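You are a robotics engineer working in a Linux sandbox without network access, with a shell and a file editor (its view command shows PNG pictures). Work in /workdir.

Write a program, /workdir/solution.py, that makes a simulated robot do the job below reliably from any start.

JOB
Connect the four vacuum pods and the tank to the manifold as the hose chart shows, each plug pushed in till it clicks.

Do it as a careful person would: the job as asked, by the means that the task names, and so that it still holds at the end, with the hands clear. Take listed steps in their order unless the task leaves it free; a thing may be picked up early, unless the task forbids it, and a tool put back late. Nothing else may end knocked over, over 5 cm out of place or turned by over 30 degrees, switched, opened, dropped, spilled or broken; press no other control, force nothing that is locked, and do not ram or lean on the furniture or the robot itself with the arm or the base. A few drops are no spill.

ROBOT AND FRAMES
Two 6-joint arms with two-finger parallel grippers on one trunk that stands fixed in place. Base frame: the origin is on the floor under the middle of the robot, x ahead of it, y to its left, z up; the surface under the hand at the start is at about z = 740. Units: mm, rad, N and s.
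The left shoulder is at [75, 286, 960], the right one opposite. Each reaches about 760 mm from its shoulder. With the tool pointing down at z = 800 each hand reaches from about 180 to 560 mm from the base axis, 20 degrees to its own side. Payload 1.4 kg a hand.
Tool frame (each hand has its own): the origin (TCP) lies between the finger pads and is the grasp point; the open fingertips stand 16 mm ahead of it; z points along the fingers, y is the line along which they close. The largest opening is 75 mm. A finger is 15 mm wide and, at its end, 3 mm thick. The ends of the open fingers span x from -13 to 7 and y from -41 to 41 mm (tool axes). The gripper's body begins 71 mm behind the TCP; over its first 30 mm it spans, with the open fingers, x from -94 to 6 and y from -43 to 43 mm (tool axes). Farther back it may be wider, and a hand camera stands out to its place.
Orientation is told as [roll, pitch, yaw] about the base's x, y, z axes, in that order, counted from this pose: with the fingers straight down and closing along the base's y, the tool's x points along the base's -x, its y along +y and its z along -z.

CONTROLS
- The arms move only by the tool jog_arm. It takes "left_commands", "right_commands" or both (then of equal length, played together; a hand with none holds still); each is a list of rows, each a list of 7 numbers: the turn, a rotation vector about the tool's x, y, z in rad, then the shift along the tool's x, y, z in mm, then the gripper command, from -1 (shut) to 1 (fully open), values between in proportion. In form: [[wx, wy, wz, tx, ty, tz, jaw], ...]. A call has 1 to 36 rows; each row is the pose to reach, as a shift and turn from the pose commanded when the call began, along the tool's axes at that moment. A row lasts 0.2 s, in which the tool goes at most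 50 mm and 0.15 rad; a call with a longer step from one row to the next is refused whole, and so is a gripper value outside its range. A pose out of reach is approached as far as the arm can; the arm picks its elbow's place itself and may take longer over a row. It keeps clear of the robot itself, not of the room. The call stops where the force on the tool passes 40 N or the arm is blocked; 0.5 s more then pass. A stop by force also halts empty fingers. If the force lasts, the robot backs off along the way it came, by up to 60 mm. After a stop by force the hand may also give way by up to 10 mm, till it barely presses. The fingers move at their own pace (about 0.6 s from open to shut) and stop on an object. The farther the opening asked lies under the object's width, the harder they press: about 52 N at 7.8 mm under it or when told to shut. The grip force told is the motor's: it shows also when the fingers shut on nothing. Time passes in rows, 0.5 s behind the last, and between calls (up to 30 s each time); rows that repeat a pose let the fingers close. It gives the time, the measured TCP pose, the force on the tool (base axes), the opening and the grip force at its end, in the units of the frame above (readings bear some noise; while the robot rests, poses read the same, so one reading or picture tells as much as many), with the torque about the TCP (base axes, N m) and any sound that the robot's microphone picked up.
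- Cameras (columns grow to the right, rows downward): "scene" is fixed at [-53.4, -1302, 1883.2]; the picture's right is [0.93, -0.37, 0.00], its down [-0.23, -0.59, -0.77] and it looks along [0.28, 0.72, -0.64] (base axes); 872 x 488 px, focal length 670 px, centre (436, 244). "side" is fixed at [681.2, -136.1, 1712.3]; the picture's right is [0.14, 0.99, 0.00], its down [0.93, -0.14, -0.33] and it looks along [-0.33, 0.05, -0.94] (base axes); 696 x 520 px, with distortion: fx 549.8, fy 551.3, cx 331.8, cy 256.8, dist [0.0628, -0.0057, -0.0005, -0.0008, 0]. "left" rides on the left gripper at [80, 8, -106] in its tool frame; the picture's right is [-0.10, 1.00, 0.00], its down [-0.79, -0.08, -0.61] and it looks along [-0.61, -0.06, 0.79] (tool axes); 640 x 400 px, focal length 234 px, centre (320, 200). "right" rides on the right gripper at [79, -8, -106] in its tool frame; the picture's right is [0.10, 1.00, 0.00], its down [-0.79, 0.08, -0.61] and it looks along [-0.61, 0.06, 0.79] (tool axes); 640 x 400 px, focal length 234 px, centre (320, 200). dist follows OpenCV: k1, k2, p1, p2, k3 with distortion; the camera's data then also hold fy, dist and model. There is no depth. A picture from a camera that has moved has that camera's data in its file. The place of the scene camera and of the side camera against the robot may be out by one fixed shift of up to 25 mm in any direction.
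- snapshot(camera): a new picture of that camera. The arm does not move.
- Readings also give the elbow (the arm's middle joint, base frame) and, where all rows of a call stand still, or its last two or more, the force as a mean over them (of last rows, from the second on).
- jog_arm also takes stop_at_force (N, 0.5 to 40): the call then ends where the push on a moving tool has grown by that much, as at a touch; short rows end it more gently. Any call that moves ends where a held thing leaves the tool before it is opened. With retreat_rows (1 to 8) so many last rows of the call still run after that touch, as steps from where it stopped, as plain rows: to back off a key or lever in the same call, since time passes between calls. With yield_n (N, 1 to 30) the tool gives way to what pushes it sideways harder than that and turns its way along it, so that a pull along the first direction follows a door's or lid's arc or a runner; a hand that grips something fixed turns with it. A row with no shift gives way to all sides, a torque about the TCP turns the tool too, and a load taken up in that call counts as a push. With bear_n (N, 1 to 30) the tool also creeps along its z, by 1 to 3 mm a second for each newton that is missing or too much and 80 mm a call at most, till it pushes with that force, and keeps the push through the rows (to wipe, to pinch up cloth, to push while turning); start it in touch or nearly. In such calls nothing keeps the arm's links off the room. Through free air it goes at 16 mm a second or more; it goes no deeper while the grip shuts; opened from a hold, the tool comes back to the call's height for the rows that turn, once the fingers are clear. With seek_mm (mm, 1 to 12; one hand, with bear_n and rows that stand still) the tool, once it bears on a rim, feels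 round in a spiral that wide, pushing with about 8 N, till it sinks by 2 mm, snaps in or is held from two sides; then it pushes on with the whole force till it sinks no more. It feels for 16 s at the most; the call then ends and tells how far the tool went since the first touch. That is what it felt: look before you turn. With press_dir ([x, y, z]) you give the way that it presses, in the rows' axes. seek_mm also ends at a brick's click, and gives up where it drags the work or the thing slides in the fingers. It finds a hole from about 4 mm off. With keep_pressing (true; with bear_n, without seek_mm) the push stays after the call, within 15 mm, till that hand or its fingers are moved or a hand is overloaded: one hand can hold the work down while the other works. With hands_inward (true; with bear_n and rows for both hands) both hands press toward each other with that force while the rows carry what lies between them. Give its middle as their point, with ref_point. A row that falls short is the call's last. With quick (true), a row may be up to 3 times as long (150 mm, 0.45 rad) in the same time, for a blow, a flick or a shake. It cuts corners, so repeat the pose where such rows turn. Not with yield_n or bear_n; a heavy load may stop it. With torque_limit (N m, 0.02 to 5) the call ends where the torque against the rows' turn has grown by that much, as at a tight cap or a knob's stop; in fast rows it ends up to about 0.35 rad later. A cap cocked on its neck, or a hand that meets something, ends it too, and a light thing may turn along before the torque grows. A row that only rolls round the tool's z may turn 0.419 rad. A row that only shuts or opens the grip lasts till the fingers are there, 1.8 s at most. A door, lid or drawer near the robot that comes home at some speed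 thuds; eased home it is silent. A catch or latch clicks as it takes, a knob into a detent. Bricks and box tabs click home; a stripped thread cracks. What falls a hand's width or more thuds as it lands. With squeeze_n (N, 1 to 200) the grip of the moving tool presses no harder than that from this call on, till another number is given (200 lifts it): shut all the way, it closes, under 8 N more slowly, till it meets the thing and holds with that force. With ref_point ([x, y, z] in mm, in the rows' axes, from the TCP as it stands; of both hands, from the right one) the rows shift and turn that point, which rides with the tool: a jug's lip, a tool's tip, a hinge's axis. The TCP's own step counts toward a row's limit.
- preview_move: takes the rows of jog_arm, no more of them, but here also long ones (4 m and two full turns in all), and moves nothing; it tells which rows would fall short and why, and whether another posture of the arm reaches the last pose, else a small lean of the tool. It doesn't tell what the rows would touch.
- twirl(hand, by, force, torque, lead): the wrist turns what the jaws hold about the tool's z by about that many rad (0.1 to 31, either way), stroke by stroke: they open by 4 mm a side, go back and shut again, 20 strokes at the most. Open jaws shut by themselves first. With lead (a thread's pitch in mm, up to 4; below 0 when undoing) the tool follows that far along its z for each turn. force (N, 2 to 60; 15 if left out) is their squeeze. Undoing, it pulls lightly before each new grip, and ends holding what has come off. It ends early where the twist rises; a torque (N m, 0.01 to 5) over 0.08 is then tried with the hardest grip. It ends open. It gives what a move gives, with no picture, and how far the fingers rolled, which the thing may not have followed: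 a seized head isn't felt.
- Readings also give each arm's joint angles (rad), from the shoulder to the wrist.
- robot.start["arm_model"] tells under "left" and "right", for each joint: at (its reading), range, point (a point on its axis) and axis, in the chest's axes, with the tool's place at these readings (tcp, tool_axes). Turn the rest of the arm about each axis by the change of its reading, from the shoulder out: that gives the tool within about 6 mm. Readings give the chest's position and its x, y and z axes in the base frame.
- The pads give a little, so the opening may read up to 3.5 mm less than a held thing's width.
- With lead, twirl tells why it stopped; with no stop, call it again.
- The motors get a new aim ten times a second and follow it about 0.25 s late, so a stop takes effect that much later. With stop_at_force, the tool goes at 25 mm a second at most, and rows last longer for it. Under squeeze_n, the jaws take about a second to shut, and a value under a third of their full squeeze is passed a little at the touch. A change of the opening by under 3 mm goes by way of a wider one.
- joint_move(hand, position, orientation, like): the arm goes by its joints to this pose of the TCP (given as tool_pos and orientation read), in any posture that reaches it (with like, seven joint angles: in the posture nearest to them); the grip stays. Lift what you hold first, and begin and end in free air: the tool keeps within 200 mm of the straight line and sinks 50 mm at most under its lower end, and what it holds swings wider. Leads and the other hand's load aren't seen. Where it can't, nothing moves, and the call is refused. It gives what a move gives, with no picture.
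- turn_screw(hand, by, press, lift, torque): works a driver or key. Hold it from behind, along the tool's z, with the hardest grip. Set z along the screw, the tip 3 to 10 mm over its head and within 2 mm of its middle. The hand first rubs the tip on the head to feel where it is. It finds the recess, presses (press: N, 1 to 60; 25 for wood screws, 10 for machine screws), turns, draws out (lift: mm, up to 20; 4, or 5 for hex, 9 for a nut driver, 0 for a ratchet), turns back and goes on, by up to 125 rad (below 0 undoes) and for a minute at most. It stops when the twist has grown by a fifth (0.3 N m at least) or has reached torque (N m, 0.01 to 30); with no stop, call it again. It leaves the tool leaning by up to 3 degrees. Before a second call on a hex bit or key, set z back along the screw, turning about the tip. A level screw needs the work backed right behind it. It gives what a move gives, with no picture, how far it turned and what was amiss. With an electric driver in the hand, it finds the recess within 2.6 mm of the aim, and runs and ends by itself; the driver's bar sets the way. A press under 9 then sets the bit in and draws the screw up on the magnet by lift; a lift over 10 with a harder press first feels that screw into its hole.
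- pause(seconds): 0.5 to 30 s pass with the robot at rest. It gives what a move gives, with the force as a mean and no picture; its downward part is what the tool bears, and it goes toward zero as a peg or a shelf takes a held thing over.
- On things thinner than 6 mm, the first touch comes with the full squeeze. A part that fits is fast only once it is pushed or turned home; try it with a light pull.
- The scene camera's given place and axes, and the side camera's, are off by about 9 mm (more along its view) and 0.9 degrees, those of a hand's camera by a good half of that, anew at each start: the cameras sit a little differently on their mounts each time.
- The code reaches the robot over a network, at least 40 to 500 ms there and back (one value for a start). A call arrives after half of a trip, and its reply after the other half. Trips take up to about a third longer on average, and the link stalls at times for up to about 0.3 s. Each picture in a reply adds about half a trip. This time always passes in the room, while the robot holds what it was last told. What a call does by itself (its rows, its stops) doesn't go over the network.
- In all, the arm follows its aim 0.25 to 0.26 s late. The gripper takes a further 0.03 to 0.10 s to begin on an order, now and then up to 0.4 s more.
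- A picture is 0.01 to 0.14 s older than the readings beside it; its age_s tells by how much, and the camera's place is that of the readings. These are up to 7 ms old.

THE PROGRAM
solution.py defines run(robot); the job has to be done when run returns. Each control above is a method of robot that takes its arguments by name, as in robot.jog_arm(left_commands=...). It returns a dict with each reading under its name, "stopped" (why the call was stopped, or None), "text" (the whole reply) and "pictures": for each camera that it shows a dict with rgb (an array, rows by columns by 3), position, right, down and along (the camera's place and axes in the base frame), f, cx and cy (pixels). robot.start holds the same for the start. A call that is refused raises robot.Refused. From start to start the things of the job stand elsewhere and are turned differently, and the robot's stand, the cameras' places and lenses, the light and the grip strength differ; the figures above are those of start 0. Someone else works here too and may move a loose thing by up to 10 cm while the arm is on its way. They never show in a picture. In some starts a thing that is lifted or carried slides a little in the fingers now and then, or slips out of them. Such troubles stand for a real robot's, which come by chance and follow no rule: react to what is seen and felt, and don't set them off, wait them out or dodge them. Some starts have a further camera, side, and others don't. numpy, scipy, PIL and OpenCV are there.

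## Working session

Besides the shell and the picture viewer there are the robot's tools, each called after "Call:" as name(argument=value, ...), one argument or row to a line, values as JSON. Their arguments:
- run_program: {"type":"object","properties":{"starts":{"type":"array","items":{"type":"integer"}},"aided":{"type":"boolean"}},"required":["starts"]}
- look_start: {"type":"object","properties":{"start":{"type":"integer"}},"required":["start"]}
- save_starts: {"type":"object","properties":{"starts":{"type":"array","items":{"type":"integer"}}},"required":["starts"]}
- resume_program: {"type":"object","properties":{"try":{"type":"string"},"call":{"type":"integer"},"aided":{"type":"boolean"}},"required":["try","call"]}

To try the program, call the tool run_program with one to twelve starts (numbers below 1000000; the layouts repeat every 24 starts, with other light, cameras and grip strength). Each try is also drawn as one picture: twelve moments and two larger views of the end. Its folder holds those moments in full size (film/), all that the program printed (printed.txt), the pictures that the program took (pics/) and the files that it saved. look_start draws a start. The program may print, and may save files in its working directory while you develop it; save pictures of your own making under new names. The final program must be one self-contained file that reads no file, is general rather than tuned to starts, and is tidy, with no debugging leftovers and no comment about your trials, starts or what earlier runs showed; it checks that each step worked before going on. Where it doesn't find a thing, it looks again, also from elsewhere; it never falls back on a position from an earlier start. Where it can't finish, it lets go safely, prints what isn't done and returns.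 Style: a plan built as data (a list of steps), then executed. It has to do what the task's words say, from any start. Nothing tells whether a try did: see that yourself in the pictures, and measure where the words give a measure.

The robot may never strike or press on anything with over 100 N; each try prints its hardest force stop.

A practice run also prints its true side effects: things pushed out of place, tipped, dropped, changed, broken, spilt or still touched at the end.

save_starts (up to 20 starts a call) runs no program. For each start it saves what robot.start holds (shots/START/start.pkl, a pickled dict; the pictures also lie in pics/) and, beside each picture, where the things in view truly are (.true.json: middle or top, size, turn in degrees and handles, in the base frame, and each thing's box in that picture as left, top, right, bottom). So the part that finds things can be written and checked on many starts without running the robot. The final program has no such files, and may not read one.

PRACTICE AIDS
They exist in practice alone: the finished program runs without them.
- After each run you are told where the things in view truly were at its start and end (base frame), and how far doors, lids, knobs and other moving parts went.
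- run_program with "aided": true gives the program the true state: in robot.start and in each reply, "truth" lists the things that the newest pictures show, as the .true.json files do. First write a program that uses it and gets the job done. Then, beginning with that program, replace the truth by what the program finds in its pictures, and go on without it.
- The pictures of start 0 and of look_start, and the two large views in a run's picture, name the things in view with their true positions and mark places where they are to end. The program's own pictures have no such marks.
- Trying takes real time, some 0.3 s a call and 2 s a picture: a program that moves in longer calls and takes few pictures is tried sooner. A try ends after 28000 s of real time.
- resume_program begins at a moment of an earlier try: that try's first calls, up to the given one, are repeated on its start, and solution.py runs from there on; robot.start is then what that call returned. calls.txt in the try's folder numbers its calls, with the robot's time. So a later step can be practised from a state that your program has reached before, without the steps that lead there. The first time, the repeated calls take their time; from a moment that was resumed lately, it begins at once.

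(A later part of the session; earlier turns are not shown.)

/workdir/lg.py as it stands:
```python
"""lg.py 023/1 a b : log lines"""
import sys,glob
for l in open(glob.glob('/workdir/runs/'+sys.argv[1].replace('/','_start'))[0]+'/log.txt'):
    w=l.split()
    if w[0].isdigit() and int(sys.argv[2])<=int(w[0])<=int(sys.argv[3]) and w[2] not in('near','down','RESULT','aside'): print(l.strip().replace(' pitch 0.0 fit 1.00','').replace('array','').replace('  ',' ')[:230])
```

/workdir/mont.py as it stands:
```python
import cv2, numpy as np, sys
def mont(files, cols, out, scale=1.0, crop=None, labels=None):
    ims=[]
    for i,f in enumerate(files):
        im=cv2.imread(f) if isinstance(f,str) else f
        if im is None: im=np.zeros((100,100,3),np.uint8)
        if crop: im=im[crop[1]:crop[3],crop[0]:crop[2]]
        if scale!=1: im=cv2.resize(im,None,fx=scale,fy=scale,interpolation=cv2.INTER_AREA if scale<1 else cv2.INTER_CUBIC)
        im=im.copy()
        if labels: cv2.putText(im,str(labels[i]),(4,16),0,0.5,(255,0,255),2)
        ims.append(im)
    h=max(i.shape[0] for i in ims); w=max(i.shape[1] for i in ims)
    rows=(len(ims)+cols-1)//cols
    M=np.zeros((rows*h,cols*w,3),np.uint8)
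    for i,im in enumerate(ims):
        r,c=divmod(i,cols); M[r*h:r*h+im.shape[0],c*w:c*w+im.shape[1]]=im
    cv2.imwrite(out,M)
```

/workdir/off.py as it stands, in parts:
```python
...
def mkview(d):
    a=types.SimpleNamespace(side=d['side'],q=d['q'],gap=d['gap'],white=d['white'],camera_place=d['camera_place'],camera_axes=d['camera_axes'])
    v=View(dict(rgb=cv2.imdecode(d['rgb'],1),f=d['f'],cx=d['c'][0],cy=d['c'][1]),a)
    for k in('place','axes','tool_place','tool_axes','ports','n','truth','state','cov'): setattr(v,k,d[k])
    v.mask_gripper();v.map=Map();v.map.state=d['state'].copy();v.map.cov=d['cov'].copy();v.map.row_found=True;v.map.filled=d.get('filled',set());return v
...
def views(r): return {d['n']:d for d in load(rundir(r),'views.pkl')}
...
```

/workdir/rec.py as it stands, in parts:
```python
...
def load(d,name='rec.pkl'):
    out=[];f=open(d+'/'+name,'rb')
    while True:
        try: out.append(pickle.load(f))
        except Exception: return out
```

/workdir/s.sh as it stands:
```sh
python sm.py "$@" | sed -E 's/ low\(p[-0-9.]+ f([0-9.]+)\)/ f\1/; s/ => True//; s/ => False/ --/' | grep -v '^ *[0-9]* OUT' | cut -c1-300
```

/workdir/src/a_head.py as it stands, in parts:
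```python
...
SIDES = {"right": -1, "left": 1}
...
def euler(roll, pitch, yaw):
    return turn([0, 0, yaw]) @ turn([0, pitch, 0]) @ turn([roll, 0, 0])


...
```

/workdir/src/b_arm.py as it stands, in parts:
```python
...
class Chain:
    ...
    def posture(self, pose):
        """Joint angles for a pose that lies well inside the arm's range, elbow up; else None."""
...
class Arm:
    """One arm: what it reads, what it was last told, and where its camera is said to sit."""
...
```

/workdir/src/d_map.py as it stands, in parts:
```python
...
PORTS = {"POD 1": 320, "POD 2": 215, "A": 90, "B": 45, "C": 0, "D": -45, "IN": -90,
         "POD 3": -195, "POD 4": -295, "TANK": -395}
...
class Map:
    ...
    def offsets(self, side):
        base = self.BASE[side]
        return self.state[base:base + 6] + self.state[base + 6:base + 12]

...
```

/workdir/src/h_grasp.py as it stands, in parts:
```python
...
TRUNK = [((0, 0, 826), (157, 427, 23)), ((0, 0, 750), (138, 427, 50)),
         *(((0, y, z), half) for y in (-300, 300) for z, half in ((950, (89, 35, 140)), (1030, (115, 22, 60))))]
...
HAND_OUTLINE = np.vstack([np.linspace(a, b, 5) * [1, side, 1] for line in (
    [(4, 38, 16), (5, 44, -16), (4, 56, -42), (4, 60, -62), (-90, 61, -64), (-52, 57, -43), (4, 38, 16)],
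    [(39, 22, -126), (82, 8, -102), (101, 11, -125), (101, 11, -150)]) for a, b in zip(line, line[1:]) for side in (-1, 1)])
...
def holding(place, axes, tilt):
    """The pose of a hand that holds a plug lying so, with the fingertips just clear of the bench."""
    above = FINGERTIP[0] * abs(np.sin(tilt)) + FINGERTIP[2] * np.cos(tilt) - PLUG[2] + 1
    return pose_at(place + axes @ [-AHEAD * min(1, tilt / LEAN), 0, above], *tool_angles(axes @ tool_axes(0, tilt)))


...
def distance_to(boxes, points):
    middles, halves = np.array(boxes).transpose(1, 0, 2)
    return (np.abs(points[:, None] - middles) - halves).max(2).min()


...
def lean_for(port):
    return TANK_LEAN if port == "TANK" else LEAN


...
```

Call:
run_program(
  starts=[47,71,3,51,27,49,25,62,38,65,53,52],
  aided=true,
)

```text
start 47: the program ran to its end; ended at 963 s after 658 calls; force stops 1, the hardest at 40 N; side effects: none; picture: runs/032_start47/film.png
truly, at the start (base frame, mm): red hose middle [288.0, -16.0, 744.0]; red hose plug middle [261.0, 244.0, 747.0], turned 98.0 degrees; red hose plug middle [315.0, -277.0, 747.0], turned 91.0 degrees; yellow hose middle [200.0, 57.0, 744.0]; yellow hose plug middle [213.0, 318.0, 747.0], turned 10.0 degrees; yellow hose plug middle [186.0, -205.0, 747.0], turned 144.0 degrees; green hose middle [378.0, 106.0, 744.0]; green hose plug middle [370.0, 368.0, 747.0], turned 132.0 degrees; green hose plug middle [386.0, -156.0, 747.0], turned 62.0 degrees; blue hose middle [312.0, 212.0, 744.0]; blue hose plug middle [300.0, 473.0, 747.0], turned 54.0 degrees; blue hose plug middle [324.0, -50.0, 747.0], turned 118.0 degrees; black hose middle [236.0, 172.0, 744.0]; black hose plug middle [225.0, 434.0, 747.0], turned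 130.0 degrees; black hose plug middle [247.0, -89.0, 747.0], turned 65.0 degrees; hose chart middle [634.0, 139.0, 873.0], turned -83.0 degrees
truly, at the end (base frame, mm): red hose middle [288.0, 82.0, 757.0]; red hose plug middle [406.0, 215.0, 772.0], turned 25.0 degrees; red hose plug middle [404.0, -70.0, 771.0], turned -150.0 degrees; yellow hose middle [312.0, 259.0, 770.0]; yellow hose plug middle [406.0, 444.0, 772.0], turned 90.0 degrees; yellow hose plug middle [407.0, 169.0, 772.0], turned 105.0 degrees; green hose middle [290.0, -20.0, 755.0]; green hose plug middle [406.0, 125.0, 771.0], turned 52.0 degrees; green hose plug middle [406.0, -170.0, 772.0], turned 119.0 degrees; blue hose middle [287.0, 214.0, 753.0]; blue hose plug middle [406.0, 340.0, 772.0], turned 50.0 degrees; blue hose plug middle [406.0, 80.0, 772.0], turned -117.0 degrees; black hose middle [196.0, 137.0, 733.0]; black hose plug middle [406.0, 37.0, 772.0], turned 84.0 degrees

start 71: the program ran to its end; ended at 1123 s after 665 calls; force stops 0; side effects: none; picture: runs/032_start71/film.png
truly, at the start (base frame, mm): red hose middle [288.0, -16.0, 744.0]; red hose plug middle [261.0, 244.0, 747.0], turned 98.0 degrees; red hose plug middle [315.0, -277.0, 747.0], turned 91.0 degrees; yellow hose middle [200.0, 57.0, 744.0]; yellow hose plug middle [213.0, 318.0, 747.0], turned 10.0 degrees; yellow hose plug middle [186.0, -205.0, 747.0], turned 144.0 degrees; green hose middle [378.0, 106.0, 744.0]; green hose plug middle [370.0, 368.0, 747.0], turned 132.0 degrees; green hose plug middle [386.0, -156.0, 747.0], turned 62.0 degrees; blue hose middle [312.0, 212.0, 744.0]; blue hose plug middle [300.0, 473.0, 747.0], turned 54.0 degrees; blue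 hose plug middle [324.0, -50.0, 747.0], turned 118.0 degrees; black hose middle [236.0, 172.0, 744.0]; black hose plug middle [225.0, 434.0, 747.0], turned 130.0 degrees; black hose plug middle [247.0, -89.0, 747.0], turned 65.0 degrees; hose chart middle [634.0, 139.0, 873.0], turned -83.0 degrees
truly, at the end (base frame, mm): red hose middle [287.0, 75.0, 753.0]; red hose plug middle [407.0, 215.0, 772.0], turned 35.0 degrees; red hose plug middle [406.0, -69.0, 771.0], turned -151.0 degrees; yellow hose middle [177.0, 426.0, 717.0]; yellow hose plug middle [406.0, 445.0, 772.0], turned -75.0 degrees; green hose middle [245.0, 17.0, 752.0]; green hose plug middle [406.0, 125.0, 771.0], turned -91.0 degrees; green hose plug middle [321.0, -136.0, 749.0], turned -91.0 degrees; blue hose middle [283.0, 210.0, 755.0]; blue hose plug middle [406.0, 340.0, 771.0], turned 6.0 degrees; blue hose plug middle [406.0, 80.0, 772.0], turned 126.0 degrees; black hose middle [214.0, 49.0, 748.0]; black hose plug middle [299.0, 269.0, 748.0], turned -134.0 degrees; black hose plug middle [299.0, -169.0, 747.0], turned 151.0 degrees

start 3: the program ran to its end; ended at 1121 s after 509 calls; force stops 0; side effects: none; picture: runs/032_start3/film.png
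truly, at the start (base frame, mm): red hose middle [305.0, -66.0, 744.0]; red hose plug middle [292.0, 196.0, 747.0], turned 98.0 degrees; red hose plug middle [318.0, -327.0, 747.0], turned 85.0 degrees; yellow hose middle [242.0, -136.0, 744.0]; yellow hose plug middle [184.0, 120.0, 747.0], turned 26.0 degrees; yellow hose plug middle [299.0, -391.0, 747.0], turned 160.0 degrees; green hose middle [378.0, -47.0, 744.0]; green hose plug middle [393.0, 214.0, 747.0], turned 90.0 degrees; green hose plug middle [368.0, -309.0, 747.0], turned 97.0 degrees; blue hose middle [361.0, 156.0, 745.0]; blue hose plug middle [338.0, 417.0, 747.0], turned 103.0 degrees; blue hose plug middle [396.0, -103.0, 748.0], turned -78.0 degrees; black hose middle [323.0, 152.0, 744.0]; black hose plug middle [302.0, 413.0, 747.0], turned 134.0 degrees; black hose plug middle [343.0, -109.0, 747.0], turned 65.0 degrees; hose chart middle [647.0, 43.0, 873.0], turned -85.0 degrees
truly, at the end (base frame, mm): red hose middle [289.0, -20.0, 755.0]; red hose plug middle [404.0, 116.0, 771.0], turned 80.0 degrees; red hose plug middle [406.0, -170.0, 771.0], turned -150.0 degrees; yellow hose middle [253.0, -79.0, 752.0]; yellow hose plug middle [187.0, 173.0, 747.0], turned 119.0 degrees; yellow hose plug middle [285.0, -337.0, 748.0], turned -89.0 degrees; green hose middle [289.0, -120.0, 753.0]; green hose plug middle [406.0, 25.0, 772.0], turned 91.0 degrees; green hose plug middle [406.0, -269.0, 771.0], turned -180.0 degrees; blue hose middle [284.0, 108.0, 757.0]; blue hose plug middle [406.0, 240.0, 771.0], turned 33.0 degrees; blue hose plug middle [406.0, -20.0, 772.0], turned 63.0 degrees; black hose middle [254.0, 238.0, 744.0]; black hose plug middle [321.0, 478.0, 747.0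], turned 30.0 degrees; black hose plug middle [320.0, 8.0, 748.0], turned -51.0 degrees

start 51: the program ran to its end; ended at 1120 s after 645 calls; force stops 0; side effects: none; picture: runs/032_start51/film.png
truly, at the start (base frame, mm): red hose middle [305.0, -66.0, 744.0]; red hose plug middle [292.0, 196.0, 747.0], turned 98.0 degrees; red hose plug middle [318.0, -327.0, 747.0], turned 85.0 degrees; yellow hose middle [242.0, -136.0, 744.0]; yellow hose plug middle [184.0, 120.0, 747.0], turned 26.0 degrees; yellow hose plug middle [299.0, -391.0, 747.0], turned 160.0 degrees; green hose middle [378.0, -47.0, 744.0]; green hose plug middle [393.0, 214.0, 747.0], turned 90.0 degrees; green hose plug middle [368.0, -309.0, 747.0], turned 97.0 degrees; blue hose middle [361.0, 156.0, 745.0]; blue hose plug middle [338.0, 417.0, 747.0], turned 103.0 degrees; blue hose plug middle [396.0, -103.0, 748.0], turned -78.0 degrees; black hose middle [323.0, 152.0, 744.0]; black hose plug middle [302.0, 413.0, 747.0], turned 134.0 degrees; black hose plug middle [343.0, -109.0, 747.0], turned 65.0 degrees; hose chart middle [647.0, 43.0, 873.0], turned -85.0 degrees
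truly, at the end (base frame, mm): red hose middle [288.0, -30.0, 758.0]; red hose plug middle [407.0, 115.0, 772.0], turned 98.0 degrees; red hose plug middle [407.0, -170.0, 772.0], turned 177.0 degrees; yellow hose middle [286.0, 201.0, 757.0]; yellow hose plug middle [406.0, 344.0, 772.0], turned 5.0 degrees; yellow hose plug middle [405.0, 70.0, 773.0], turned 33.0 degrees; green hose middle [289.0, -122.0, 756.0]; green hose plug middle [406.0, 25.0, 772.0], turned 77.0 degrees; green hose plug middle [407.0, -270.0, 772.0], turned -161.0 degrees; blue hose middle [283.0, 114.0, 756.0]; blue hose plug middle [406.0, 240.0, 771.0], turned 17.0 degrees; blue hose plug middle [405.0, -21.0, 771.0], turned -118.0 degrees; black hose middle [283.0, -57.0, 761.0]; black hose plug middle [407.0, -64.0, 772.0], turned -93.0 degrees; black hose plug middle [393.0, -171.0, 749.0], turned -93.0 degrees

start 27: the program ran to its end; ended at 1124 s after 563 calls; force stops 0; side effects: none; picture: runs/032_start27/film.png
truly, at the start (base frame, mm): red hose middle [305.0, -66.0, 744.0]; red hose plug middle [292.0, 196.0, 747.0], turned 98.0 degrees; red hose plug middle [318.0, -327.0, 747.0], turned 85.0 degrees; yellow hose middle [242.0, -136.0, 744.0]; yellow hose plug middle [184.0, 120.0, 747.0], turned 26.0 degrees; yellow hose plug middle [299.0, -391.0, 747.0], turned 160.0 degrees; green hose middle [378.0, -47.0, 744.0]; green hose plug middle [393.0, 214.0, 747.0], turned 90.0 degrees; green hose plug middle [368.0, -309.0, 747.0], turned 97.0 degrees; blue hose middle [361.0, 156.0, 745.0]; blue hose plug middle [338.0, 417.0, 747.0], turned 103.0 degrees; blue hose plug middle [396.0, -103.0, 748.0], turned -78.0 degrees; black hose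 middle [323.0, 152.0, 744.0]; black hose plug middle [302.0, 413.0, 747.0], turned 134.0 degrees; black hose plug middle [343.0, -109.0, 747.0], turned 65.0 degrees; hose chart middle [647.0, 43.0, 873.0], turned -85.0 degrees
truly, at the end (base frame, mm): red hose middle [287.0, -27.0, 755.0]; red hose plug middle [407.0, 115.0, 772.0], turned 0.0 degrees; red hose plug middle [406.0, -169.0, 772.0], turned -108.0 degrees; yellow hose middle [268.0, -196.0, 750.0]; yellow hose plug middle [213.0, 59.0, 748.0], turned -75.0 degrees; yellow hose plug middle [304.0, -454.0, 747.0], turned 92.0 degrees; green hose middle [291.0, -115.0, 753.0]; green hose plug middle [406.0, 26.0, 772.0], turned 77.0 degrees; green hose plug middle [406.0, -269.0, 771.0], turned -170.0 degrees; blue hose middle [283.0, 106.0, 755.0]; blue hose plug middle [406.0, 241.0, 772.0], turned -76.0 degrees; blue hose plug middle [406.0, -19.0, 771.0], turned -142.0 degrees; black hose middle [278.0, 101.0, 744.0]; black hose plug middle [317.0, 354.0, 747.0], turned -59.0 degrees; black hose plug middle [309.0, -156.0, 748.0], turned -80.0 degrees

start 49: the program ran to its end; ended at 1130 s after 461 calls; force stops 0; side effects: none; picture: runs/032_start49/film.png
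truly, at the start (base frame, mm): red hose middle [320.0, 62.0, 747.0]; red hose plug middle [379.0, 316.0, 747.0], turned 80.0 degrees; red hose plug middle [263.0, -194.0, 747.0], turned -96.0 degrees; yellow hose middle [235.0, -84.0, 744.0]; yellow hose plug middle [207.0, 176.0, 747.0], turned 34.0 degrees; yellow hose plug middle [264.0, -345.0, 747.0], turned 155.0 degrees; green hose middle [366.0, -62.0, 744.0]; green hose plug middle [372.0, 199.0, 747.0], turned 100.0 degrees; green hose plug middle [363.0, -324.0, 747.0], turned 71.0 degrees; blue hose middle [333.0, -34.0, 744.0]; blue hose plug middle [315.0, 227.0, 747.0], turned 72.0 degrees; blue hose plug middle [320.0, -294.0, 747.0], turned 120.0 degrees; black hose middle [277.0, 89.0, 745.0]; black hose plug middle [279.0, 345.0, 747.0], turned 168.0 degrees; black hose plug middle [351.0, -158.0, 751.0], turned 22.0 degrees; hose chart middle [632.0, -49.0, 873.0], turned -78.0 degrees
truly, at the end (base frame, mm): red hose middle [308.0, -41.0, 755.0]; red hose plug middle [407.0, 66.0, 772.0], turned 76.0 degrees; red hose plug middle [406.0, -220.0, 772.0], turned -101.0 degrees; yellow hose middle [251.0, -142.0, 746.0]; yellow hose plug middle [273.0, 119.0, 749.0], turned -98.0 degrees; yellow hose plug middle [257.0, -402.0, 747.0], turned 109.0 degrees; green hose middle [289.0, -169.0, 757.0]; green hose plug middle [406.0, -24.0, 772.0], turned 35.0 degrees; green hose plug middle [406.0, -319.0, 772.0], turned -143.0 degrees; blue hose middle [362.0, 38.0, 752.0]; blue hose plug middle [326.0, 246.0, 749.0], turned -49.0 degrees; blue hose plug middle [403.0, -68.0, 773.0], turned 47.0 degrees; black hose middle [314.0, 65.0, 747.0]; black hose plug middle [250.0, 318.0, 747.0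], turned -161.0 degrees; black hose plug middle [348.0, -193.0, 747.0], turned 0.0 degrees

start 25: the program ran to its end; ended at 1106 s after 610 calls; force stops 0; side effects: none; picture: runs/032_start25/film.png
truly, at the start (base frame, mm): red hose middle [320.0, 62.0, 747.0]; red hose plug middle [379.0, 316.0, 747.0], turned 80.0 degrees; red hose plug middle [263.0, -194.0, 747.0], turned -96.0 degrees; yellow hose middle [235.0, -84.0, 744.0]; yellow hose plug middle [207.0, 176.0, 747.0], turned 34.0 degrees; yellow hose plug middle [264.0, -345.0, 747.0], turned 155.0 degrees; green hose middle [366.0, -62.0, 744.0]; green hose plug middle [372.0, 199.0, 747.0], turned 100.0 degrees; green hose plug middle [363.0, -324.0, 747.0], turned 71.0 degrees; blue hose middle [333.0, -34.0, 744.0]; blue hose plug middle [315.0, 227.0, 747.0], turned 72.0 degrees; blue hose plug middle [320.0, -294.0, 747.0], turned 120.0 degrees; black hose middle [277.0, 89.0, 745.0]; black hose plug middle [279.0, 345.0, 747.0], turned 168.0 degrees; black hose plug middle [351.0, -158.0, 751.0], turned 22.0 degrees; hose chart middle [632.0, -49.0, 873.0], turned -78.0 degrees
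truly, at the end (base frame, mm): red hose middle [294.0, -53.0, 760.0]; red hose plug middle [406.0, 66.0, 771.0], turned 12.0 degrees; red hose plug middle [404.0, -219.0, 771.0], turned 110.0 degrees; yellow hose middle [284.0, 160.0, 760.0]; yellow hose plug middle [406.0, 295.0, 771.0], turned -13.0 degrees; yellow hose plug middle [406.0, 21.0, 772.0], turned -106.0 degrees; green hose middle [288.0, -171.0, 759.0]; green hose plug middle [406.0, -25.0, 772.0], turned 100.0 degrees; green hose plug middle [406.0, -319.0, 772.0], turned 176.0 degrees; blue hose middle [284.0, 61.0, 752.0]; blue hose plug middle [406.0, 190.0, 771.0], turned 16.0 degrees; blue hose plug middle [407.0, -70.0, 772.0], turned -142.0 degrees; black hose middle [227.0, 265.0, 745.0]; black hose plug middle [236.0, 514.0, 747.0], turned 24.0 degrees; black hose plug middle [334.0, 37.0, 747.0], turned 173.0 degrees

start 62: the program ran to its end; ended at 728 s after 494 calls; force stops 2, the hardest at 44 N; side effects: none; picture: runs/032_start62/film.png
truly, at the start (base frame, mm): red hose middle [389.0, -106.0, 746.0]; red hose plug middle [458.0, 146.0, 748.0], turned -107.0 degrees; red hose plug middle [333.0, -362.0, 747.0], turned 82.0 degrees; yellow hose middle [273.0, -38.0, 744.0]; yellow hose plug middle [267.0, 224.0, 747.0], turned 15.0 degrees; yellow hose plug middle [280.0, -299.0, 747.0], turned 149.0 degrees; green hose middle [421.0, 10.0, 744.0]; green hose plug middle [408.0, 271.0, 747.0], turned 91.0 degrees; green hose plug middle [405.0, -250.0, 747.0], turned 53.0 degrees; blue hose middle [353.0, 82.0, 744.0]; blue hose plug middle [339.0, 343.0, 747.0], turned 82.0 degrees; blue hose plug middle [386.0, -177.0, 748.0], turned -80.0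 degrees; black hose middle [402.0, 136.0, 754.0]; black hose plug middle [366.0, 390.0, 747.0], turned 168.0 degrees; black hose plug middle [506.0, -85.0, 811.0], turned 90.0 degrees
truly, at the end (base frame, mm): red hose middle [371.0, 30.0, 762.0]; red hose plug middle [457.0, 165.0, 772.0], turned 55.0 degrees; red hose plug middle [457.0, -119.0, 772.0], turned 85.0 degrees; yellow hose middle [335.0, 259.0, 754.0]; yellow hose plug middle [456.0, 395.0, 771.0], turned 20.0 degrees; yellow hose plug middle [456.0, 121.0, 771.0], turned -168.0 degrees; green hose middle [345.0, -58.0, 756.0]; green hose plug middle [457.0, 75.0, 772.0], turned 91.0 degrees; green hose plug middle [457.0, -220.0, 772.0], turned 157.0 degrees; blue hose middle [342.0, 135.0, 757.0]; blue hose plug middle [457.0, 290.0, 772.0], turned 67.0 degrees; blue hose plug middle [456.0, 29.0, 772.0], turned -83.0 degrees; black hose middle [362.0, -136.0, 764.0]; black hose plug middle [457.0, -15.0, 771.0], turned 20.0 degrees; black hose plug middle [457.0, -319.0, 772.0], turned -99.0 degrees

start 38: the program ran to its end; ended at 647 s after 388 calls; force stops 1, the hardest at 40 N; side effects: none; picture: runs/032_start38/film.png
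truly, at the start (base frame, mm): red hose middle [389.0, -106.0, 746.0]; red hose plug middle [458.0, 146.0, 748.0], turned -107.0 degrees; red hose plug middle [333.0, -362.0, 747.0], turned 82.0 degrees; yellow hose middle [273.0, -38.0, 744.0]; yellow hose plug middle [267.0, 224.0, 747.0], turned 15.0 degrees; yellow hose plug middle [280.0, -299.0, 747.0], turned 149.0 degrees; green hose middle [421.0, 10.0, 744.0]; green hose plug middle [408.0, 271.0, 747.0], turned 91.0 degrees; green hose plug middle [405.0, -250.0, 747.0], turned 53.0 degrees; blue hose middle [353.0, 82.0, 744.0]; blue hose plug middle [339.0, 343.0, 747.0], turned 82.0 degrees; blue hose plug middle [386.0, -177.0, 748.0], turned -80.0 degrees; black hose middle [402.0, 136.0, 754.0]; black hose plug middle [366.0, 390.0, 747.0], turned 168.0 degrees; black hose plug middle [506.0, -85.0, 811.0], turned 90.0 degrees; hose chart middle [699.0, 98.0, 873.0], turned -82.0 degrees
truly, at the end (base frame, mm): red hose middle [365.0, 24.0, 766.0]; red hose plug middle [457.0, 165.0, 772.0], turned 90.0 degrees; red hose plug middle [457.0, -120.0, 772.0], turned 90.0 degrees; yellow hose middle [335.0, 259.0, 754.0]; yellow hose plug middle [456.0, 395.0, 772.0], turned 33.0 degrees; yellow hose plug middle [456.0, 120.0, 771.0], turned -161.0 degrees; green hose middle [348.0, -51.0, 755.0]; green hose plug middle [457.0, 75.0, 772.0], turned 88.0 degrees; green hose plug middle [457.0, -220.0, 772.0], turned -103.0 degrees; blue hose middle [344.0, 132.0, 758.0]; blue hose plug middle [457.0, 290.0, 772.0], turned 65.0 degrees; blue hose plug middle [457.0, 29.0, 772.0], turned 66.0 degrees; black hose middle [358.0, -138.0, 769.0]; black hose plug middle [457.0, -14.0, 772.0], turned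 -45.0 degrees; black hose plug middle [457.0, -320.0, 772.0], turned -94.0 degrees

start 65: the program ran to its end; ended at 913 s after 601 calls; force stops 1, the hardest at 40 N; side effects: none; picture: runs/032_start65/film.png
truly, at the start (base frame, mm): red hose middle [378.0, -8.0, 744.0]; red hose plug middle [438.0, 246.0, 747.0], turned 122.0 degrees; red hose plug middle [319.0, -263.0, 747.0], turned 140.0 degrees; yellow hose middle [286.0, -233.0, 744.0]; yellow hose plug middle [303.0, 28.0, 747.0], turned 72.0 degrees; yellow hose plug middle [274.0, -494.0, 747.0], turned 115.0 degrees; green hose middle [412.0, -167.0, 744.0]; green hose plug middle [434.0, 94.0, 747.0], turned 118.0 degrees; green hose plug middle [391.0, -428.0, 747.0], turned 62.0 degrees; blue hose middle [366.0, -15.0, 746.0]; blue hose plug middle [346.0, 245.0, 747.0], turned 64.0 degrees; blue hose plug middle [388.0, -276.0, 747.0], turned 109.0 degrees; black hose middle [264.0, -102.0, 746.0]; black hose plug middle [251.0, 159.0, 747.0], turned 124.0 degrees; black hose plug middle [307.0, -360.0, 748.0], turned -77.0 degrees; hose chart middle [694.0, -159.0, 873.0], turned -81.0 degrees
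truly, at the end (base frame, mm): red hose middle [338.0, -127.0, 752.0]; red hose plug middle [456.0, 15.0, 771.0], turned 34.0 degrees; red hose plug middle [457.0, -270.0, 771.0], turned 157.0 degrees; yellow hose middle [342.0, 87.0, 758.0]; yellow hose plug middle [457.0, 245.0, 772.0], turned -83.0 degrees; yellow hose plug middle [457.0, -30.0, 772.0], turned -105.0 degrees; green hose middle [339.0, -226.0, 757.0]; green hose plug middle [457.0, -75.0, 772.0], turned -84.0 degrees; green hose plug middle [457.0, -370.0, 772.0], turned -99.0 degrees; blue hose middle [340.0, 10.0, 755.0]; blue hose plug middle [457.0, 140.0, 772.0], turned 56.0 degrees; blue hose plug middle [457.0, -121.0, 772.0], turned -86.0 degrees; black hose middle [367.0, -277.0, 766.0]; black hose plug middle [456.0, -164.0, 771.0], turned -5.0 degrees; black hose plug middle [456.0, -469.0, 772.0], turned -112.0 degrees

start 53: the program ran to its end; ended at 755 s after 490 calls; force stops 0; side effects: none; picture: runs/032_start53/film.png
truly, at the start (base frame, mm): red hose middle [396.0, -44.0, 747.0]; red hose plug middle [379.0, 216.0, 749.0], turned -169.0 degrees; red hose plug middle [384.0, -305.0, 748.0], turned -8.0 degrees; yellow hose middle [440.0, -182.0, 745.0]; yellow hose plug middle [493.0, 75.0, 748.0], turned -103.0 degrees; yellow hose plug middle [383.0, -437.0, 747.0], turned 73.0 degrees; green hose middle [475.0, -49.0, 744.0]; green hose plug middle [478.0, 212.0, 747.0], turned 99.0 degrees; green hose plug middle [472.0, -311.0, 747.0], turned 64.0 degrees; blue hose middle [405.0, 99.0, 744.0]; blue hose plug middle [382.0, 359.0, 747.0], turned 76.0 degrees; blue hose plug middle [426.0, -162.0, 747.0], turned 98.0 degrees; black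 hose middle [383.0, 113.0, 746.0]; black hose plug middle [432.0, 370.0, 747.0], turned -60.0 degrees; black hose plug middle [340.0, -145.0, 747.0], turned 148.0 degrees
truly, at the end (base frame, mm): red hose middle [392.0, -28.0, 759.0]; red hose plug middle [507.0, 115.0, 771.0], turned 90.0 degrees; red hose plug middle [507.0, -170.0, 772.0], turned 90.0 degrees; yellow hose middle [416.0, 173.0, 758.0]; yellow hose plug middle [507.0, 345.0, 772.0], turned 90.0 degrees; yellow hose plug middle [506.0, 68.0, 772.0], turned 95.0 degrees; green hose middle [443.0, -69.0, 764.0]; green hose plug middle [506.0, 26.0, 771.0], turned 45.0 degrees; green hose plug middle [506.0, -269.0, 772.0], turned 110.0 degrees; blue hose middle [406.0, 117.0, 756.0]; blue hose plug middle [507.0, 240.0, 772.0], turned 38.0 degrees; blue hose plug middle [506.0, -21.0, 771.0], turned -141.0 degrees; black hose middle [422.0, -188.0, 758.0]; black hose plug middle [507.0, -65.0, 772.0], turned -48.0 degrees; black hose plug middle [507.0, -370.0, 772.0], turned -105.0 degrees

start 52: the program ran to its end; ended at 725 s after 507 calls; force stops 0; side effects: none; picture: runs/032_start52/film.png
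truly, at the start (base frame, mm): red hose middle [395.0, -195.0, 744.0]; red hose plug middle [395.0, 67.0, 747.0], turned 88.0 degrees; red hose plug middle [392.0, -456.0, 747.0], turned 85.0 degrees; yellow hose middle [237.0, -223.0, 744.0]; yellow hose plug middle [250.0, 38.0, 747.0], turned 10.0 degrees; yellow hose plug middle [225.0, -484.0, 747.0], turned 145.0 degrees; green hose middle [427.0, -72.0, 744.0]; green hose plug middle [426.0, 190.0, 747.0], turned 127.0 degrees; green hose plug middle [428.0, -333.0, 747.0], turned 63.0 degrees; blue hose middle [359.0, -73.0, 744.0]; blue hose plug middle [362.0, 188.0, 747.0], turned 94.0 degrees; blue hose plug middle [329.0, -332.0, 747.0], turned 83.0 degrees; black hose middle [274.0, 2.0, 744.0]; black hose plug middle [256.0, 263.0, 747.0], turned 132.0 degrees; black hose plug middle [292.0, -259.0, 747.0], turned 66.0 degrees; hose chart middle [701.0, -158.0, 873.0], turned -80.0 degrees
truly, at the end (base frame, mm): red hose middle [361.0, -136.0, 758.0]; red hose plug middle [457.0, 15.0, 772.0], turned 75.0 degrees; red hose plug middle [457.0, -270.0, 772.0], turned -113.0 degrees; yellow hose middle [335.0, 108.0, 756.0]; yellow hose plug middle [456.0, 245.0, 771.0], turned -5.0 degrees; yellow hose plug middle [457.0, -30.0, 772.0], turned -153.0 degrees; green hose middle [339.0, -223.0, 755.0]; green hose plug middle [456.0, -75.0, 771.0], turned -2.0 degrees; green hose plug middle [457.0, -370.0, 772.0], turned -151.0 degrees; blue hose middle [335.0, 3.0, 754.0]; blue hose plug middle [456.0, 140.0, 771.0], turned 54.0 degrees; blue hose plug middle [457.0, -120.0, 772.0], turned 105.0 degrees; black hose middle [341.0, -317.0, 756.0]; black hose plug middle [457.0, -165.0, 772.0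], turned 70.0 degrees; black hose plug middle [456.0, -470.0, 771.0], turned -112.0 degrees
```

```bash
cd /workdir; cat > q.sh <<'EOF'
sh s.sh "$@" | sed -E 's/ x[89],[-0-9]+,[-0-9]+,t[0-9]+//g; s/ \|[0-9]+!? -?[0-9]+ -?[0-9]+ -?[0-9]+ t[0-9]+ SNAP/ OK/' | cut -c1-${W:-150}
EOF
for k in 3 27 49; do sh q.sh 032_start$k; done
```

```text
== 032_start3
27@46 green POD 4 R f0.83 g13.9 off-2.4 OK
54@95 green C L f0.69 g14.8 off1.44 OK
78@136 blue D L f0.64 g14.0 off-0.2 OK
102@178 blue POD 2 L f0.87 g13.9 off-0.6 OK
126@220 red A R f0.87 g14.0 off0.24 OK
150@272 red POD 3 R f0.88 g13.9 off-2.8 OK
174@320 black IN L Piece LAY f0.73 g4.40 --
192@360 black TANK R Piece LAY f0.80 g4.00 --
207@396 black IN L Piece LAY high:None --
213@417 black TANK R Piece LAY f0.75 g3.80 --
228@452 black IN L Piece LAY high:None --
234@476 yellow POD 1 L Rake LAY MISS --
246@503 black TANK R Piece LAY f0.84 g4.60 MISS --
264@543 black IN L Piece LAY f0.82 g4.60 --
279@579 yellow POD 1 L Rake LAY MISS MISS --
291@610 black TANK R Piece LAY f0.84 g4.60 --
306@652 black IN L Piece LAY f0.77 g4.40 MISS --
321@691 black TANK R Piece LAY f0.84 g4.20 --
336@731 yellow B R Piece LAY f0.77 g3.90 --
351@766 black IN L Piece LAY f0.80 g4.40 --
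369@810 black IN L Piece LAY f0.72 g14.1 --
385@846 black IN L Piece LAY f0.84 g5.10 --
400@881 black TANK R Piece LAY f0.63 g4.80 --
415@916 black TANK R Piece LAY f0.83 g4.20 --
430@949 yellow POD 1 R Piece LAY f0.87 g3.80 --
445@981 yellow B R Piece LAY f0.79 g4.30 --
460@1010 yellow POD 1 L LAY high:None --
466@1028 yellow B R Piece LAY f0.77 g6.80 --
479@1056 yellow B R Piece LAY f0.86 g4.60 --
494@1089 black IN L Piece LAY f0.85 g5.20 --
 509 1120 END ['POD 1', 'B', 'IN', 'TANK'] 30 OUT A dx6
== 032_start27
21@31 green POD 4 R f0.87 g14.1 off-1.7 OK
45@68 green C L f0.74 g15.0 off-2.1 OK
69@105 blue POD 2 L f0.83 g14.2 off-0.0 OK
96@146 blue D R f0.71 g14.1 off-0.8 SNARED low(p-4.6 f0.69) BRUSH g0.00 --
128@189 blue D R f0.71 g14.0 off-0.0 OK
152@223 red A R f0.88 g13.9 off-4.0 OK
176@273 red POD 3 R f0.88 g13.7 off0.75 OK
200@315 black IN L Piece LAY f0.78 g4.30 --
218@351 black TANK R Piece LAY f0.61 --
230@382 black IN L Piece LAY f0.69 g4.30 --
245@415 black TANK R Piece LAY f0.81 g7.50 --
258@445 yellow POD 1 L Rake LAY STOPr MISS --
270@468 black IN L Piece LAY f0.76 g4.50 --
285@500 black TANK R Piece LAY f0.81 g4.80 MISS --
300@532 black IN L Piece LAY f0.71 g6.90 --
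313@564 yellow POD 1 L Rake LAY STOPr MISS --
325@586 black TANK R Piece LAY f0.84 g5.10 MISS --
340@623 black IN L Piece LAY f0.79 g4.30 --
355@662 black TANK R Piece LAY f0.84 g4.50 --
370@699 yellow B R Piece LAY f0.88 g4.40 --
385@730 black IN L Piece LAY f0.80 g4.80 --
400@767 yellow POD 1 L Rake LAY --
412@791 black TANK R Piece LAY f0.84 g4.50 --
427@826 black IN L Piece LAY f0.83 g4.50 --
442@860 yellow B R Piece LAY f0.86 g4.30 --
460@894 black TANK R Piece LAY f0.83 g4.50 --
475@930 black IN L Piece LAY f0.79 g4.10 --
490@965 black TANK R Piece LAY f0.70 g6.80 --
503@998 black IN L Piece LAY f0.77 g6.50 --
518@1029 black TANK R Piece LAY f0.84 g4.80 --
533@1060 black IN L Piece LAY f0.79 g4.20 --
548@1092 yellow POD 1 R Piece LAY f0.89 g4.20 MISS --
 563 1123 END ['POD 1', 'B', 'IN', 'TANK'] 32
== 032_start49
18@30 green POD 4 R f0.88 g13.7 off-0.9 OK
45@81 green C R f0.87 g14.3 off-3.5 OK
69@123 red POD 3 R f0.81 g14.3 off0.04 OK
93@166 red A R f0.89 g14.2 off-0.6 OK
117@207 blue D R Piece LAY f0.67 g4.30 --
132@245 blue POD 2 L Piece LAY f0.70 g8.50 --
145@277 blue D R Piece LAY f0.56 --
154@302 blue POD 2 L Piece LAY f0.85 g4.60 --
169@334 blue D R Piece LAY f0.70 g7.50 --
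182@365 blue POD 2 L Piece LAY f0.72 g8.60 --
195@396 blue POD 2 L Piece LAY f0.80 g4.60 MISS --
210@431 blue POD 2 L Piece LAY f0.83 g4.60 --
225@473 black IN L Piece LAY f0.69 g4.60 --
240@513 blue D R f0.75 g14.1 off2.96 OK
264@566 black TANK R Piece LAY f0.82 --
273@599 black IN L Piece LAY f0.83 g4.60 --
288@643 black TANK R Piece LAY f0.79 g5.10 --
303@685 yellow POD 1 L Rake LAY MISS --
315@718 black IN L Piece LAY f0.83 g4.60 --
330@764 black TANK R Piece LAY f0.84 g4.60 --
345@805 black IN L Piece LAY f0.81 g4.60 --
360@846 black TANK R Piece LAY f0.83 g4.80 --
375@886 black IN L Piece LAY f0.84 g4.40 --
390@926 black TANK R Piece LAY f0.72 g4.70 --
405@968 black IN L Piece LAY f0.64 g7.90 --
418@1009 yellow POD 1 R Piece LAY f0.88 g4.10 --
433@1050 black TANK R Piece LAY f0.76 g5.10 MISS MISS --
448@1094 black IN L Piece LAY f0.73 g8.40 --
 461 1129 END ['POD 1', 'POD 2', 'B', 'IN', 'TANK'] 28 OUT D dx5
```

```bash
cd /workdir && python lg.py 032/3 166 195 | cut -c1-260; python lg.py 032/49 110 135 | cut -c1-260;  python tv.py 032/3:174,192 032/49:117,132
```

```text
169 313 HEARD snap
169 313 push [6.7 1.0 1.1] snap REL 9 0 0 t90
174 320 seen black (305 414 91 0.79) (345 -106 -85 0.80); yellow (302 -387 -75 0.81)
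174 320 option TANK 12.85 6 Piece [-9.6 55.7 0.0 0.0]
174 320 option IN 12.85 6 Piece [ 1.9 -56.0  0.0  0.0]
174 320 MOVE black IN left Piece black [308.2 384.2 747.4] yaw -88.0 TO [ 1.9 -56.0  0.0  0.0] 12.85
176 336 high black [309.2 384.2 747.4] yaw -88.0 pitch 0.0 fit 0.72 (0.15, 0, 0, False)
178 338 low black [309.2 384.2 747.4] yaw -88.0 pitch 0.0 fit 0.73 0.00 TRUE 302 412 747 t90
182 344 gap 4.40
189 356 seen black (306 360 91 0.80); yellow (191 115 94 0.76) (303 -388 -75 0.82)
192 360 seen black (308 361 91 0.81) (348 -162 -89 0.60); yellow (191 115 94 0.76) (303 -389 -75 0.84)
192 360 option TANK 12.85 6 Piece [-11.9 56.0  0.0  0.0]
192 360 MOVE black TANK right Piece black [ 346.4 -128.6 747.4] yaw 90.8 TO [-11.9 56.0  0.0  0.0] 12.85
194 375 high black [ 346.4 -128.6 747.4] yaw 90.8 pitch 0.0 fit 0.80 (0.15, 0, 0, False)
112 201 HEARD snap
112 201 push [6.3 1.8 0.7] snap REL 9 0 0 t91
117 207 seen blue (309 229 95 0.75) (323 -285 -105 0.64); black (271 349 80 0.79) (352 -152 -65 0.77); yellow (203 165 86 0.77) (265 -340 -65 0.81)
117 207 option POD 2 12.85 6 Piece [ 5.9 -55.7  0.0  0.0]
117 207 option D 12.85 6 Piece [ 2.5 55.9 0.0 0.0]
117 207 MOVE blue D right Piece blue [ 326.5 -260.0 747.4] yaw 87.4 TO [ 2.5 55.9 0.0 0.0] 12.85
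119 225 high blue [ 327.5 -260.1 747.4] yaw 81.7 pitch 0.0 fit 0.69 (0.15, 0, 0, False)
121 228 low blue [ 327.5 -260.1 747.4] yaw 81.7 pitch 0.0 fit 0.67 0.08 TRUE 320 -294 747 t90
125 234 gap 4.30
132 245 seen blue (303 283 105 0.74) (325 -232 -95 0.69); black (269 349 80 0.78) (364 -142 -65 0.79); yellow (204 165 89 0.76) (265 -339 -65 0.81)
132 245 option POD 2 12.85 6 Piece [ 12.5 -54.6  0.0  0.0]
132 245 MOVE blue POD 2 left Piece blue [313.4 255.5 747.4] yaw -77.1 TO [ 12.5 -54.6  0.0  0.0] 12.85
134 260 high blue [315.4 255.9 747.4] yaw -77.1 pitch 0.0 fit 0.73 (0.15, 0, 0, False)
```

View /workdir/v/a.png

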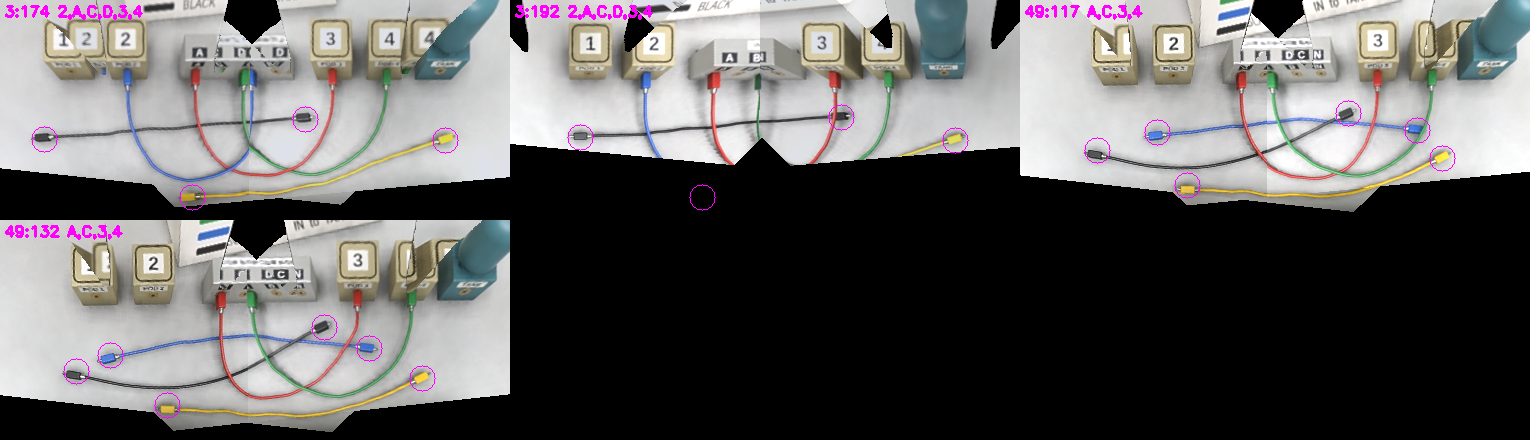

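```bash
cd /workdir && export OMP_NUM_THREADS=1 && cat > t60.py <<'EOF'
from off import *
import pickle
st=pickle.load(open('shots/0/start.pkl','rb'));arms=[Arm(st,s) for s in SIDES]
for r in('032_start3','032_start49','032_start47'):
    V=views(r);d=V[sorted(V)[10]];m=mkview(d).map
    for port in PORTS:
        place, axes = m.port(port), euler(0, 0, m.yaw);o=[]
        for arm in arms:
            for off in([-80, 0, 40], [-65, 0, 0], [35, 0, 0]):
                pose=holding(place + axes @ off, axes, lean_for(port));q=arm.chain.posture(pose)
                if q is None: o.append('  --');continue
                p,a=arm.chain.pose(q-m.offsets(arm.side));o.append('%4.0f'%distance_to(TRUNK,p+HAND_OUTLINE@a.T))
        print(r,port,*o)
EOF
python t60.py; for k in 47 71 51 25; do sh q.sh 032_start$k | tail -n +7; done
```

```text
032_start3 POD 1   --   --   --   15   15  115
032_start3 POD 2   --   --   --   15   15  115
032_start3 A   18   18  118   16   16  116
032_start3 B   18   18  118   16   16  116
032_start3 C   18   18  118   16   17  116
032_start3 D   18   18  117   16   17  117
032_start3 IN   17   18  117   17   17  117
032_start3 POD 3   17   17  117   17   18   --
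032_start3 POD 4   16   17  117   --   --   --
032_start3 TANK    6   10  110   --   --   --
032_start49 POD 1   --   --   --   14   12  112
032_start49 POD 2   18   20   --   14   12  112
032_start49 A   19   20  119   14   13  113
032_start49 B   19   20  119   14   13  113
032_start49 C   19   20  119   14   13  113
032_start49 D   19   20  119   14   13  114
032_start49 IN   19   19  119   14   14  114
032_start49 POD 3   18   19  119   --   --   --
032_start49 POD 4   19   19  119   --   --   --
032_start49 TANK    7   13  113   --   --   --
032_start47 POD 1   --   --   --   16   16  114
032_start47 POD 2   --   --   --   15   14  114
032_start47 A   --   --   --   17   15  115
032_start47 B   14   14   --   17   15  116
032_start47 C   14   14  115   17   16  116
032_start47 D   14   14  115   17   17  117
032_start47 IN   14   14  115   18   18  118
032_start47 POD 3   15   15  115   18   20  120
032_start47 POD 4   15   15  115   20   22   --
032_start47 TANK    5    8  108   --   --   --
129@191 blue POD 2 L f0.89 g13.7 off0.36 OK
153@222 red A L Rake LAY MISS MISS --
165@238 red A L LAY f0.99 STOPF g14.2 off-9.2 --
181@261 red POD 3 L f0.80 g13.8 off-1.9 OK
208@298 red A L f0.79 g13.9 off-0.1 OK
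232@328 black TANK R Rake LAY MISS --
250@348 black IN L Piece LAY f0.81 g4.60 --
265@373 black TANK L Piece LAY f0.79 g4.30 --
280@400 black TANK R Piece LAY f0.62 g8.70 --
293@426 black TANK R Piece LAY f0.82 --
302@448 yellow POD 1 R Piece LAY high:None --
308@466 black TANK L Piece LAY f0.81 g4.90 MISS MISS --
323@495 black IN L Piece LAY f0.82 g4.30 --
338@516 black TANK L Piece LAY f0.83 g4.80 MISS --
359@552 yellow POD 1 L Rake LAY MISS --
374@574 yellow POD 1 L f0.89 g13.8 off0.24 OK
401@612 yellow B R Rake LAY MISS MISS --
419@635 yellow B L f0.73 g14.2 off0.35 OK
449@675 black IN L Piece LAY f0.78 g4.70 --
464@698 black TANK L Piece LAY f0.76 g4.50 --
485@736 black IN L Piece LAY f0.83 g13.2 --
504@761 black IN L Piece LAY f0.82 g4.40 --
525@788 black TANK L Rake LAY --
543@810 black IN L Piece LAY f0.75 g13.3 --
562@836 black TANK L Rake LAY MISS --
580@857 black IN L Piece LAY f0.84 g4.50 --
595@880 black TANK L Rake LAY --
607@893 black IN L Piece LAY f0.84 g4.30 --
622@915 black IN L f0.73 g14.1 off-0.0 OK
 658 963 END ['TANK'] 34 OUT POD 3 dx6 black z575
153@247 green POD 4 R Piece LAY f0.53 --
162@262 green POD 4 R Piece LAY f0.75 g3.80 --
177@286 green POD 4 R Piece LAY f0.70 g4.50 --
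195@318 green POD 4 R Piece LAY f0.49 g5.20 --
216@356 green C L Piece LAY f0.71 g4.20 --
234@384 green C L f0.82 g14.0 off1.70 OK
261@428 green POD 4 R Piece LAY f0.81 g4.70 --
279@454 green POD 4 R Piece LAY f0.82 g4.30 --
294@477 green POD 4 R Piece LAY f0.70 g13.2 --
307@499 black IN L Piece LAY f0.84 g4.40 --
322@528 yellow POD 1 L f0.87 g14.5 off-1.1 OK
346@572 black TANK L Piece LAY f0.84 g4.70 --
361@602 green POD 4 R Piece LAY f0.81 g3.90 --
376@627 black IN L Piece LAY f0.82 g4.60 --
391@654 black TANK R Piece LAY f0.79 g7.20 --
404@683 green POD 4 R Piece LAY f0.81 g5.00 --
425@714 black IN L Piece LAY f0.82 g4.60 --
446@751 black TANK L Piece LAY f0.78 g4.10 --
467@788 yellow B L Piece LAY f0.84 g4.80 --
482@812 green POD 4 R Piece LAY f0.77 g4.20 MISS --
503@848 black IN L Piece LAY f0.84 g4.30 --
524@885 black TANK R Piece LAY f0.72 g4.20 --
545@926 green POD 4 R Piece LAY f0.81 g5.00 --
566@960 black IN L Piece LAY f0.84 g4.40 --
587@995 yellow B L Piece LAY f0.86 g4.70 --
608@1028 black TANK R Piece LAY f0.74 g4.80 --
629@1066 green POD 4 R Piece LAY f0.82 g4.80 MISS --
650@1097 black IN L Piece LAY f0.83 g4.10 --
 665 1123 END ['B', 'IN', 'POD 4', 'TANK'] 33 OUT yellow z539
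150@239 red POD 3 R f0.94 g14.0 off0.19 OK
174@283 black IN L Piece LAY f0.81 g4.60 --
195@321 black TANK R Piece LAY f0.69 g7.00 --
211@356 black IN L Piece LAY f0.75 g4.20 --
226@389 black TANK R Piece LAY f0.84 g4.80 MISS --
241@420 black IN L Piece LAY f0.72 g6.60 --
254@449 yellow POD 1 L Rake LAY MISS --
266@473 black TANK R Piece LAY f0.83 g4.40 --
281@507 black IN L Piece LAY f0.77 g4.40 --
296@537 black TANK R Piece LAY f0.77 g6.70 --
309@570 black TANK L Piece LAY f0.84 g4.50 --
324@599 yellow POD 1 L Rake LAY STOPr --
336@619 yellow B R Piece LAY f0.69 g4.20 --
351@646 black TANK R Piece LAY f0.70 --
360@673 black TANK R Piece LAY f0.72 g4.50 --
381@715 yellow B R Piece LAY f0.91 g4.30 --
402@748 yellow POD 1 R Rake LAY MISS --
417@772 yellow POD 1 L LAY f0.99 g14.0 off-16. --
439@808 yellow POD 1 L f0.94 g13.8 off3.01 OK
463@849 yellow B R Rake LAY --
481@873 yellow B R Rake LAY --
499@897 yellow B L f0.76 g13.8 off-2.8 |513 -3 0 2 t89 x-1,-2,2,t89 SNAP
530@943 black IN L f0.83 g14.0 off-0.8 MISS OK
557@991 black TANK L Piece LAY f0.53 --
569@1010 black TANK L Piece LAY high:None --
578@1025 black TANK R Piece LAY f0.51 STOPr --
591@1048 black TANK L Piece LAY f0.49 g4.80 MISS POP MISS MISS --
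621@1087 red A L MISS f0.92 g14.0 off-1.0 OK
 645 1120 END ['TANK'] 33
147@222 blue D R f0.37 --
159@242 blue D R f0.50 g18.1 low(p1.0 f0.38) --
180@272 blue D R Piece LAY f0.85 g4.90 --
198@299 blue D R f0.81 g14.2 off-2.0 OK
225@336 black IN L Piece LAY f0.79 g4.60 --
240@366 black TANK R Piece LAY f0.77 g4.70 --
255@403 black IN L Piece LAY f0.77 g7.30 --
268@431 black TANK R Piece LAY f0.57 g8.20 MISS --
281@461 yellow POD 1 L Rake LAY MISS --
293@480 black TANK R Piece LAY f0.71 g6.70 --
306@510 yellow POD 1 L LAY f0.99 g13.8 off-15. --
322@546 yellow POD 1 L f0.95 g13.9 off1.83 OK
349@595 yellow B R Rake LAY STOPr MISS --
361@614 yellow B R Rake LAY STOPr MISS --
373@633 yellow B R LAY f0.79 g14.1 off-14. MISS MISS --
389@673 yellow B R f0.95 g14.2 off-0.1 OK
413@717 black TANK R Piece LAY f0.85 g4.90 --
428@751 black IN L Piece LAY f0.77 g4.60 --
443@782 black TANK R Piece LAY f0.82 g4.50 --
458@813 black IN L Piece LAY f0.79 g4.30 --
473@842 black IN L Piece LAY f0.83 g4.20 --
491@874 black IN L Piece LAY f0.76 g13.1 MISS --
507@903 black TANK R Piece LAY f0.83 g4.60 --
522@934 black TANK R Piece LAY f0.64 g11.3 --
535@962 black TANK R Piece LAY f0.54 --
544@984 black TANK R Piece LAY f0.71 g7.90 --
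557@1011 black TANK L Piece LAY f0.83 g20.4 MISS --
569@1034 black IN L Piece LAY f0.71 g15.0 --
582@1056 black IN L Piece LAY f0.73 g13.8 --
595@1080 black TANK L Piece LAY f0.83 g5.20 --
 610 1105 END ['IN', 'TANK'] 35 OUT POD 3 dx6
```

```bash
cd /workdir && export OMP_NUM_THREADS=1 && cat rec.py | head -60; ls runs/030_start47
```

```text
"""dev only: records every call with its reply"""
import pickle,sys,time,cv2,numpy as np
def pack(r,pics=True):
    r=dict(r);r['text']=r.get('text','')[:0]+'|'.join(l for l in r.get('text','').splitlines() if not l.startswith(('left_','right_','truth','chest')))[:900]
    r['pictures']={k:{**p,'rgb':cv2.imencode('.png',p['rgb'])[1] if pics else None} for k,p in r.get('pictures',{}).items() if k in('left','right')}
    return r
def unpack(r):
    r=dict(r);r['pictures']={k:{**p,'rgb':cv2.imdecode(p['rgb'],1)} for k,p in r['pictures'].items()};return r
class Rec:
    def __init__(s,robot):
        s.r=robot;s.start=robot.start;s.Refused=robot.Refused;s.f=open('rec.pkl','wb');s.n=0;s.last=robot.start;s.t=0;s.truth=None
        pickle.dump(('start',{},pack(robot.start)),s.f);sys.stdout=open('log.txt','w',1)
    def __getattr__(s,name):
        def f(**kw):
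            r=getattr(s.r,name)(**kw);s.n+=1;s.last=r;s.t=r.get('t',s.t);s.truth=r.get('truth',s.truth);pickle.dump((name,kw,pack(r,False)),s.f);s.f.flush()
            if r.get('heard'): print('%d %.0f'%(s.n,s.t),'HEARD',r['heard'])
            return r
        return f
def load(d,name='rec.pkl'):
    out=[];f=open(d+'/'+name,'rb')
    while True:
        try: out.append(pickle.load(f))
        except Exception: return out
calls.txt
film
film.png
log.txt
pics
printed.txt
rec.pkl
solution.py
views.pkl
```

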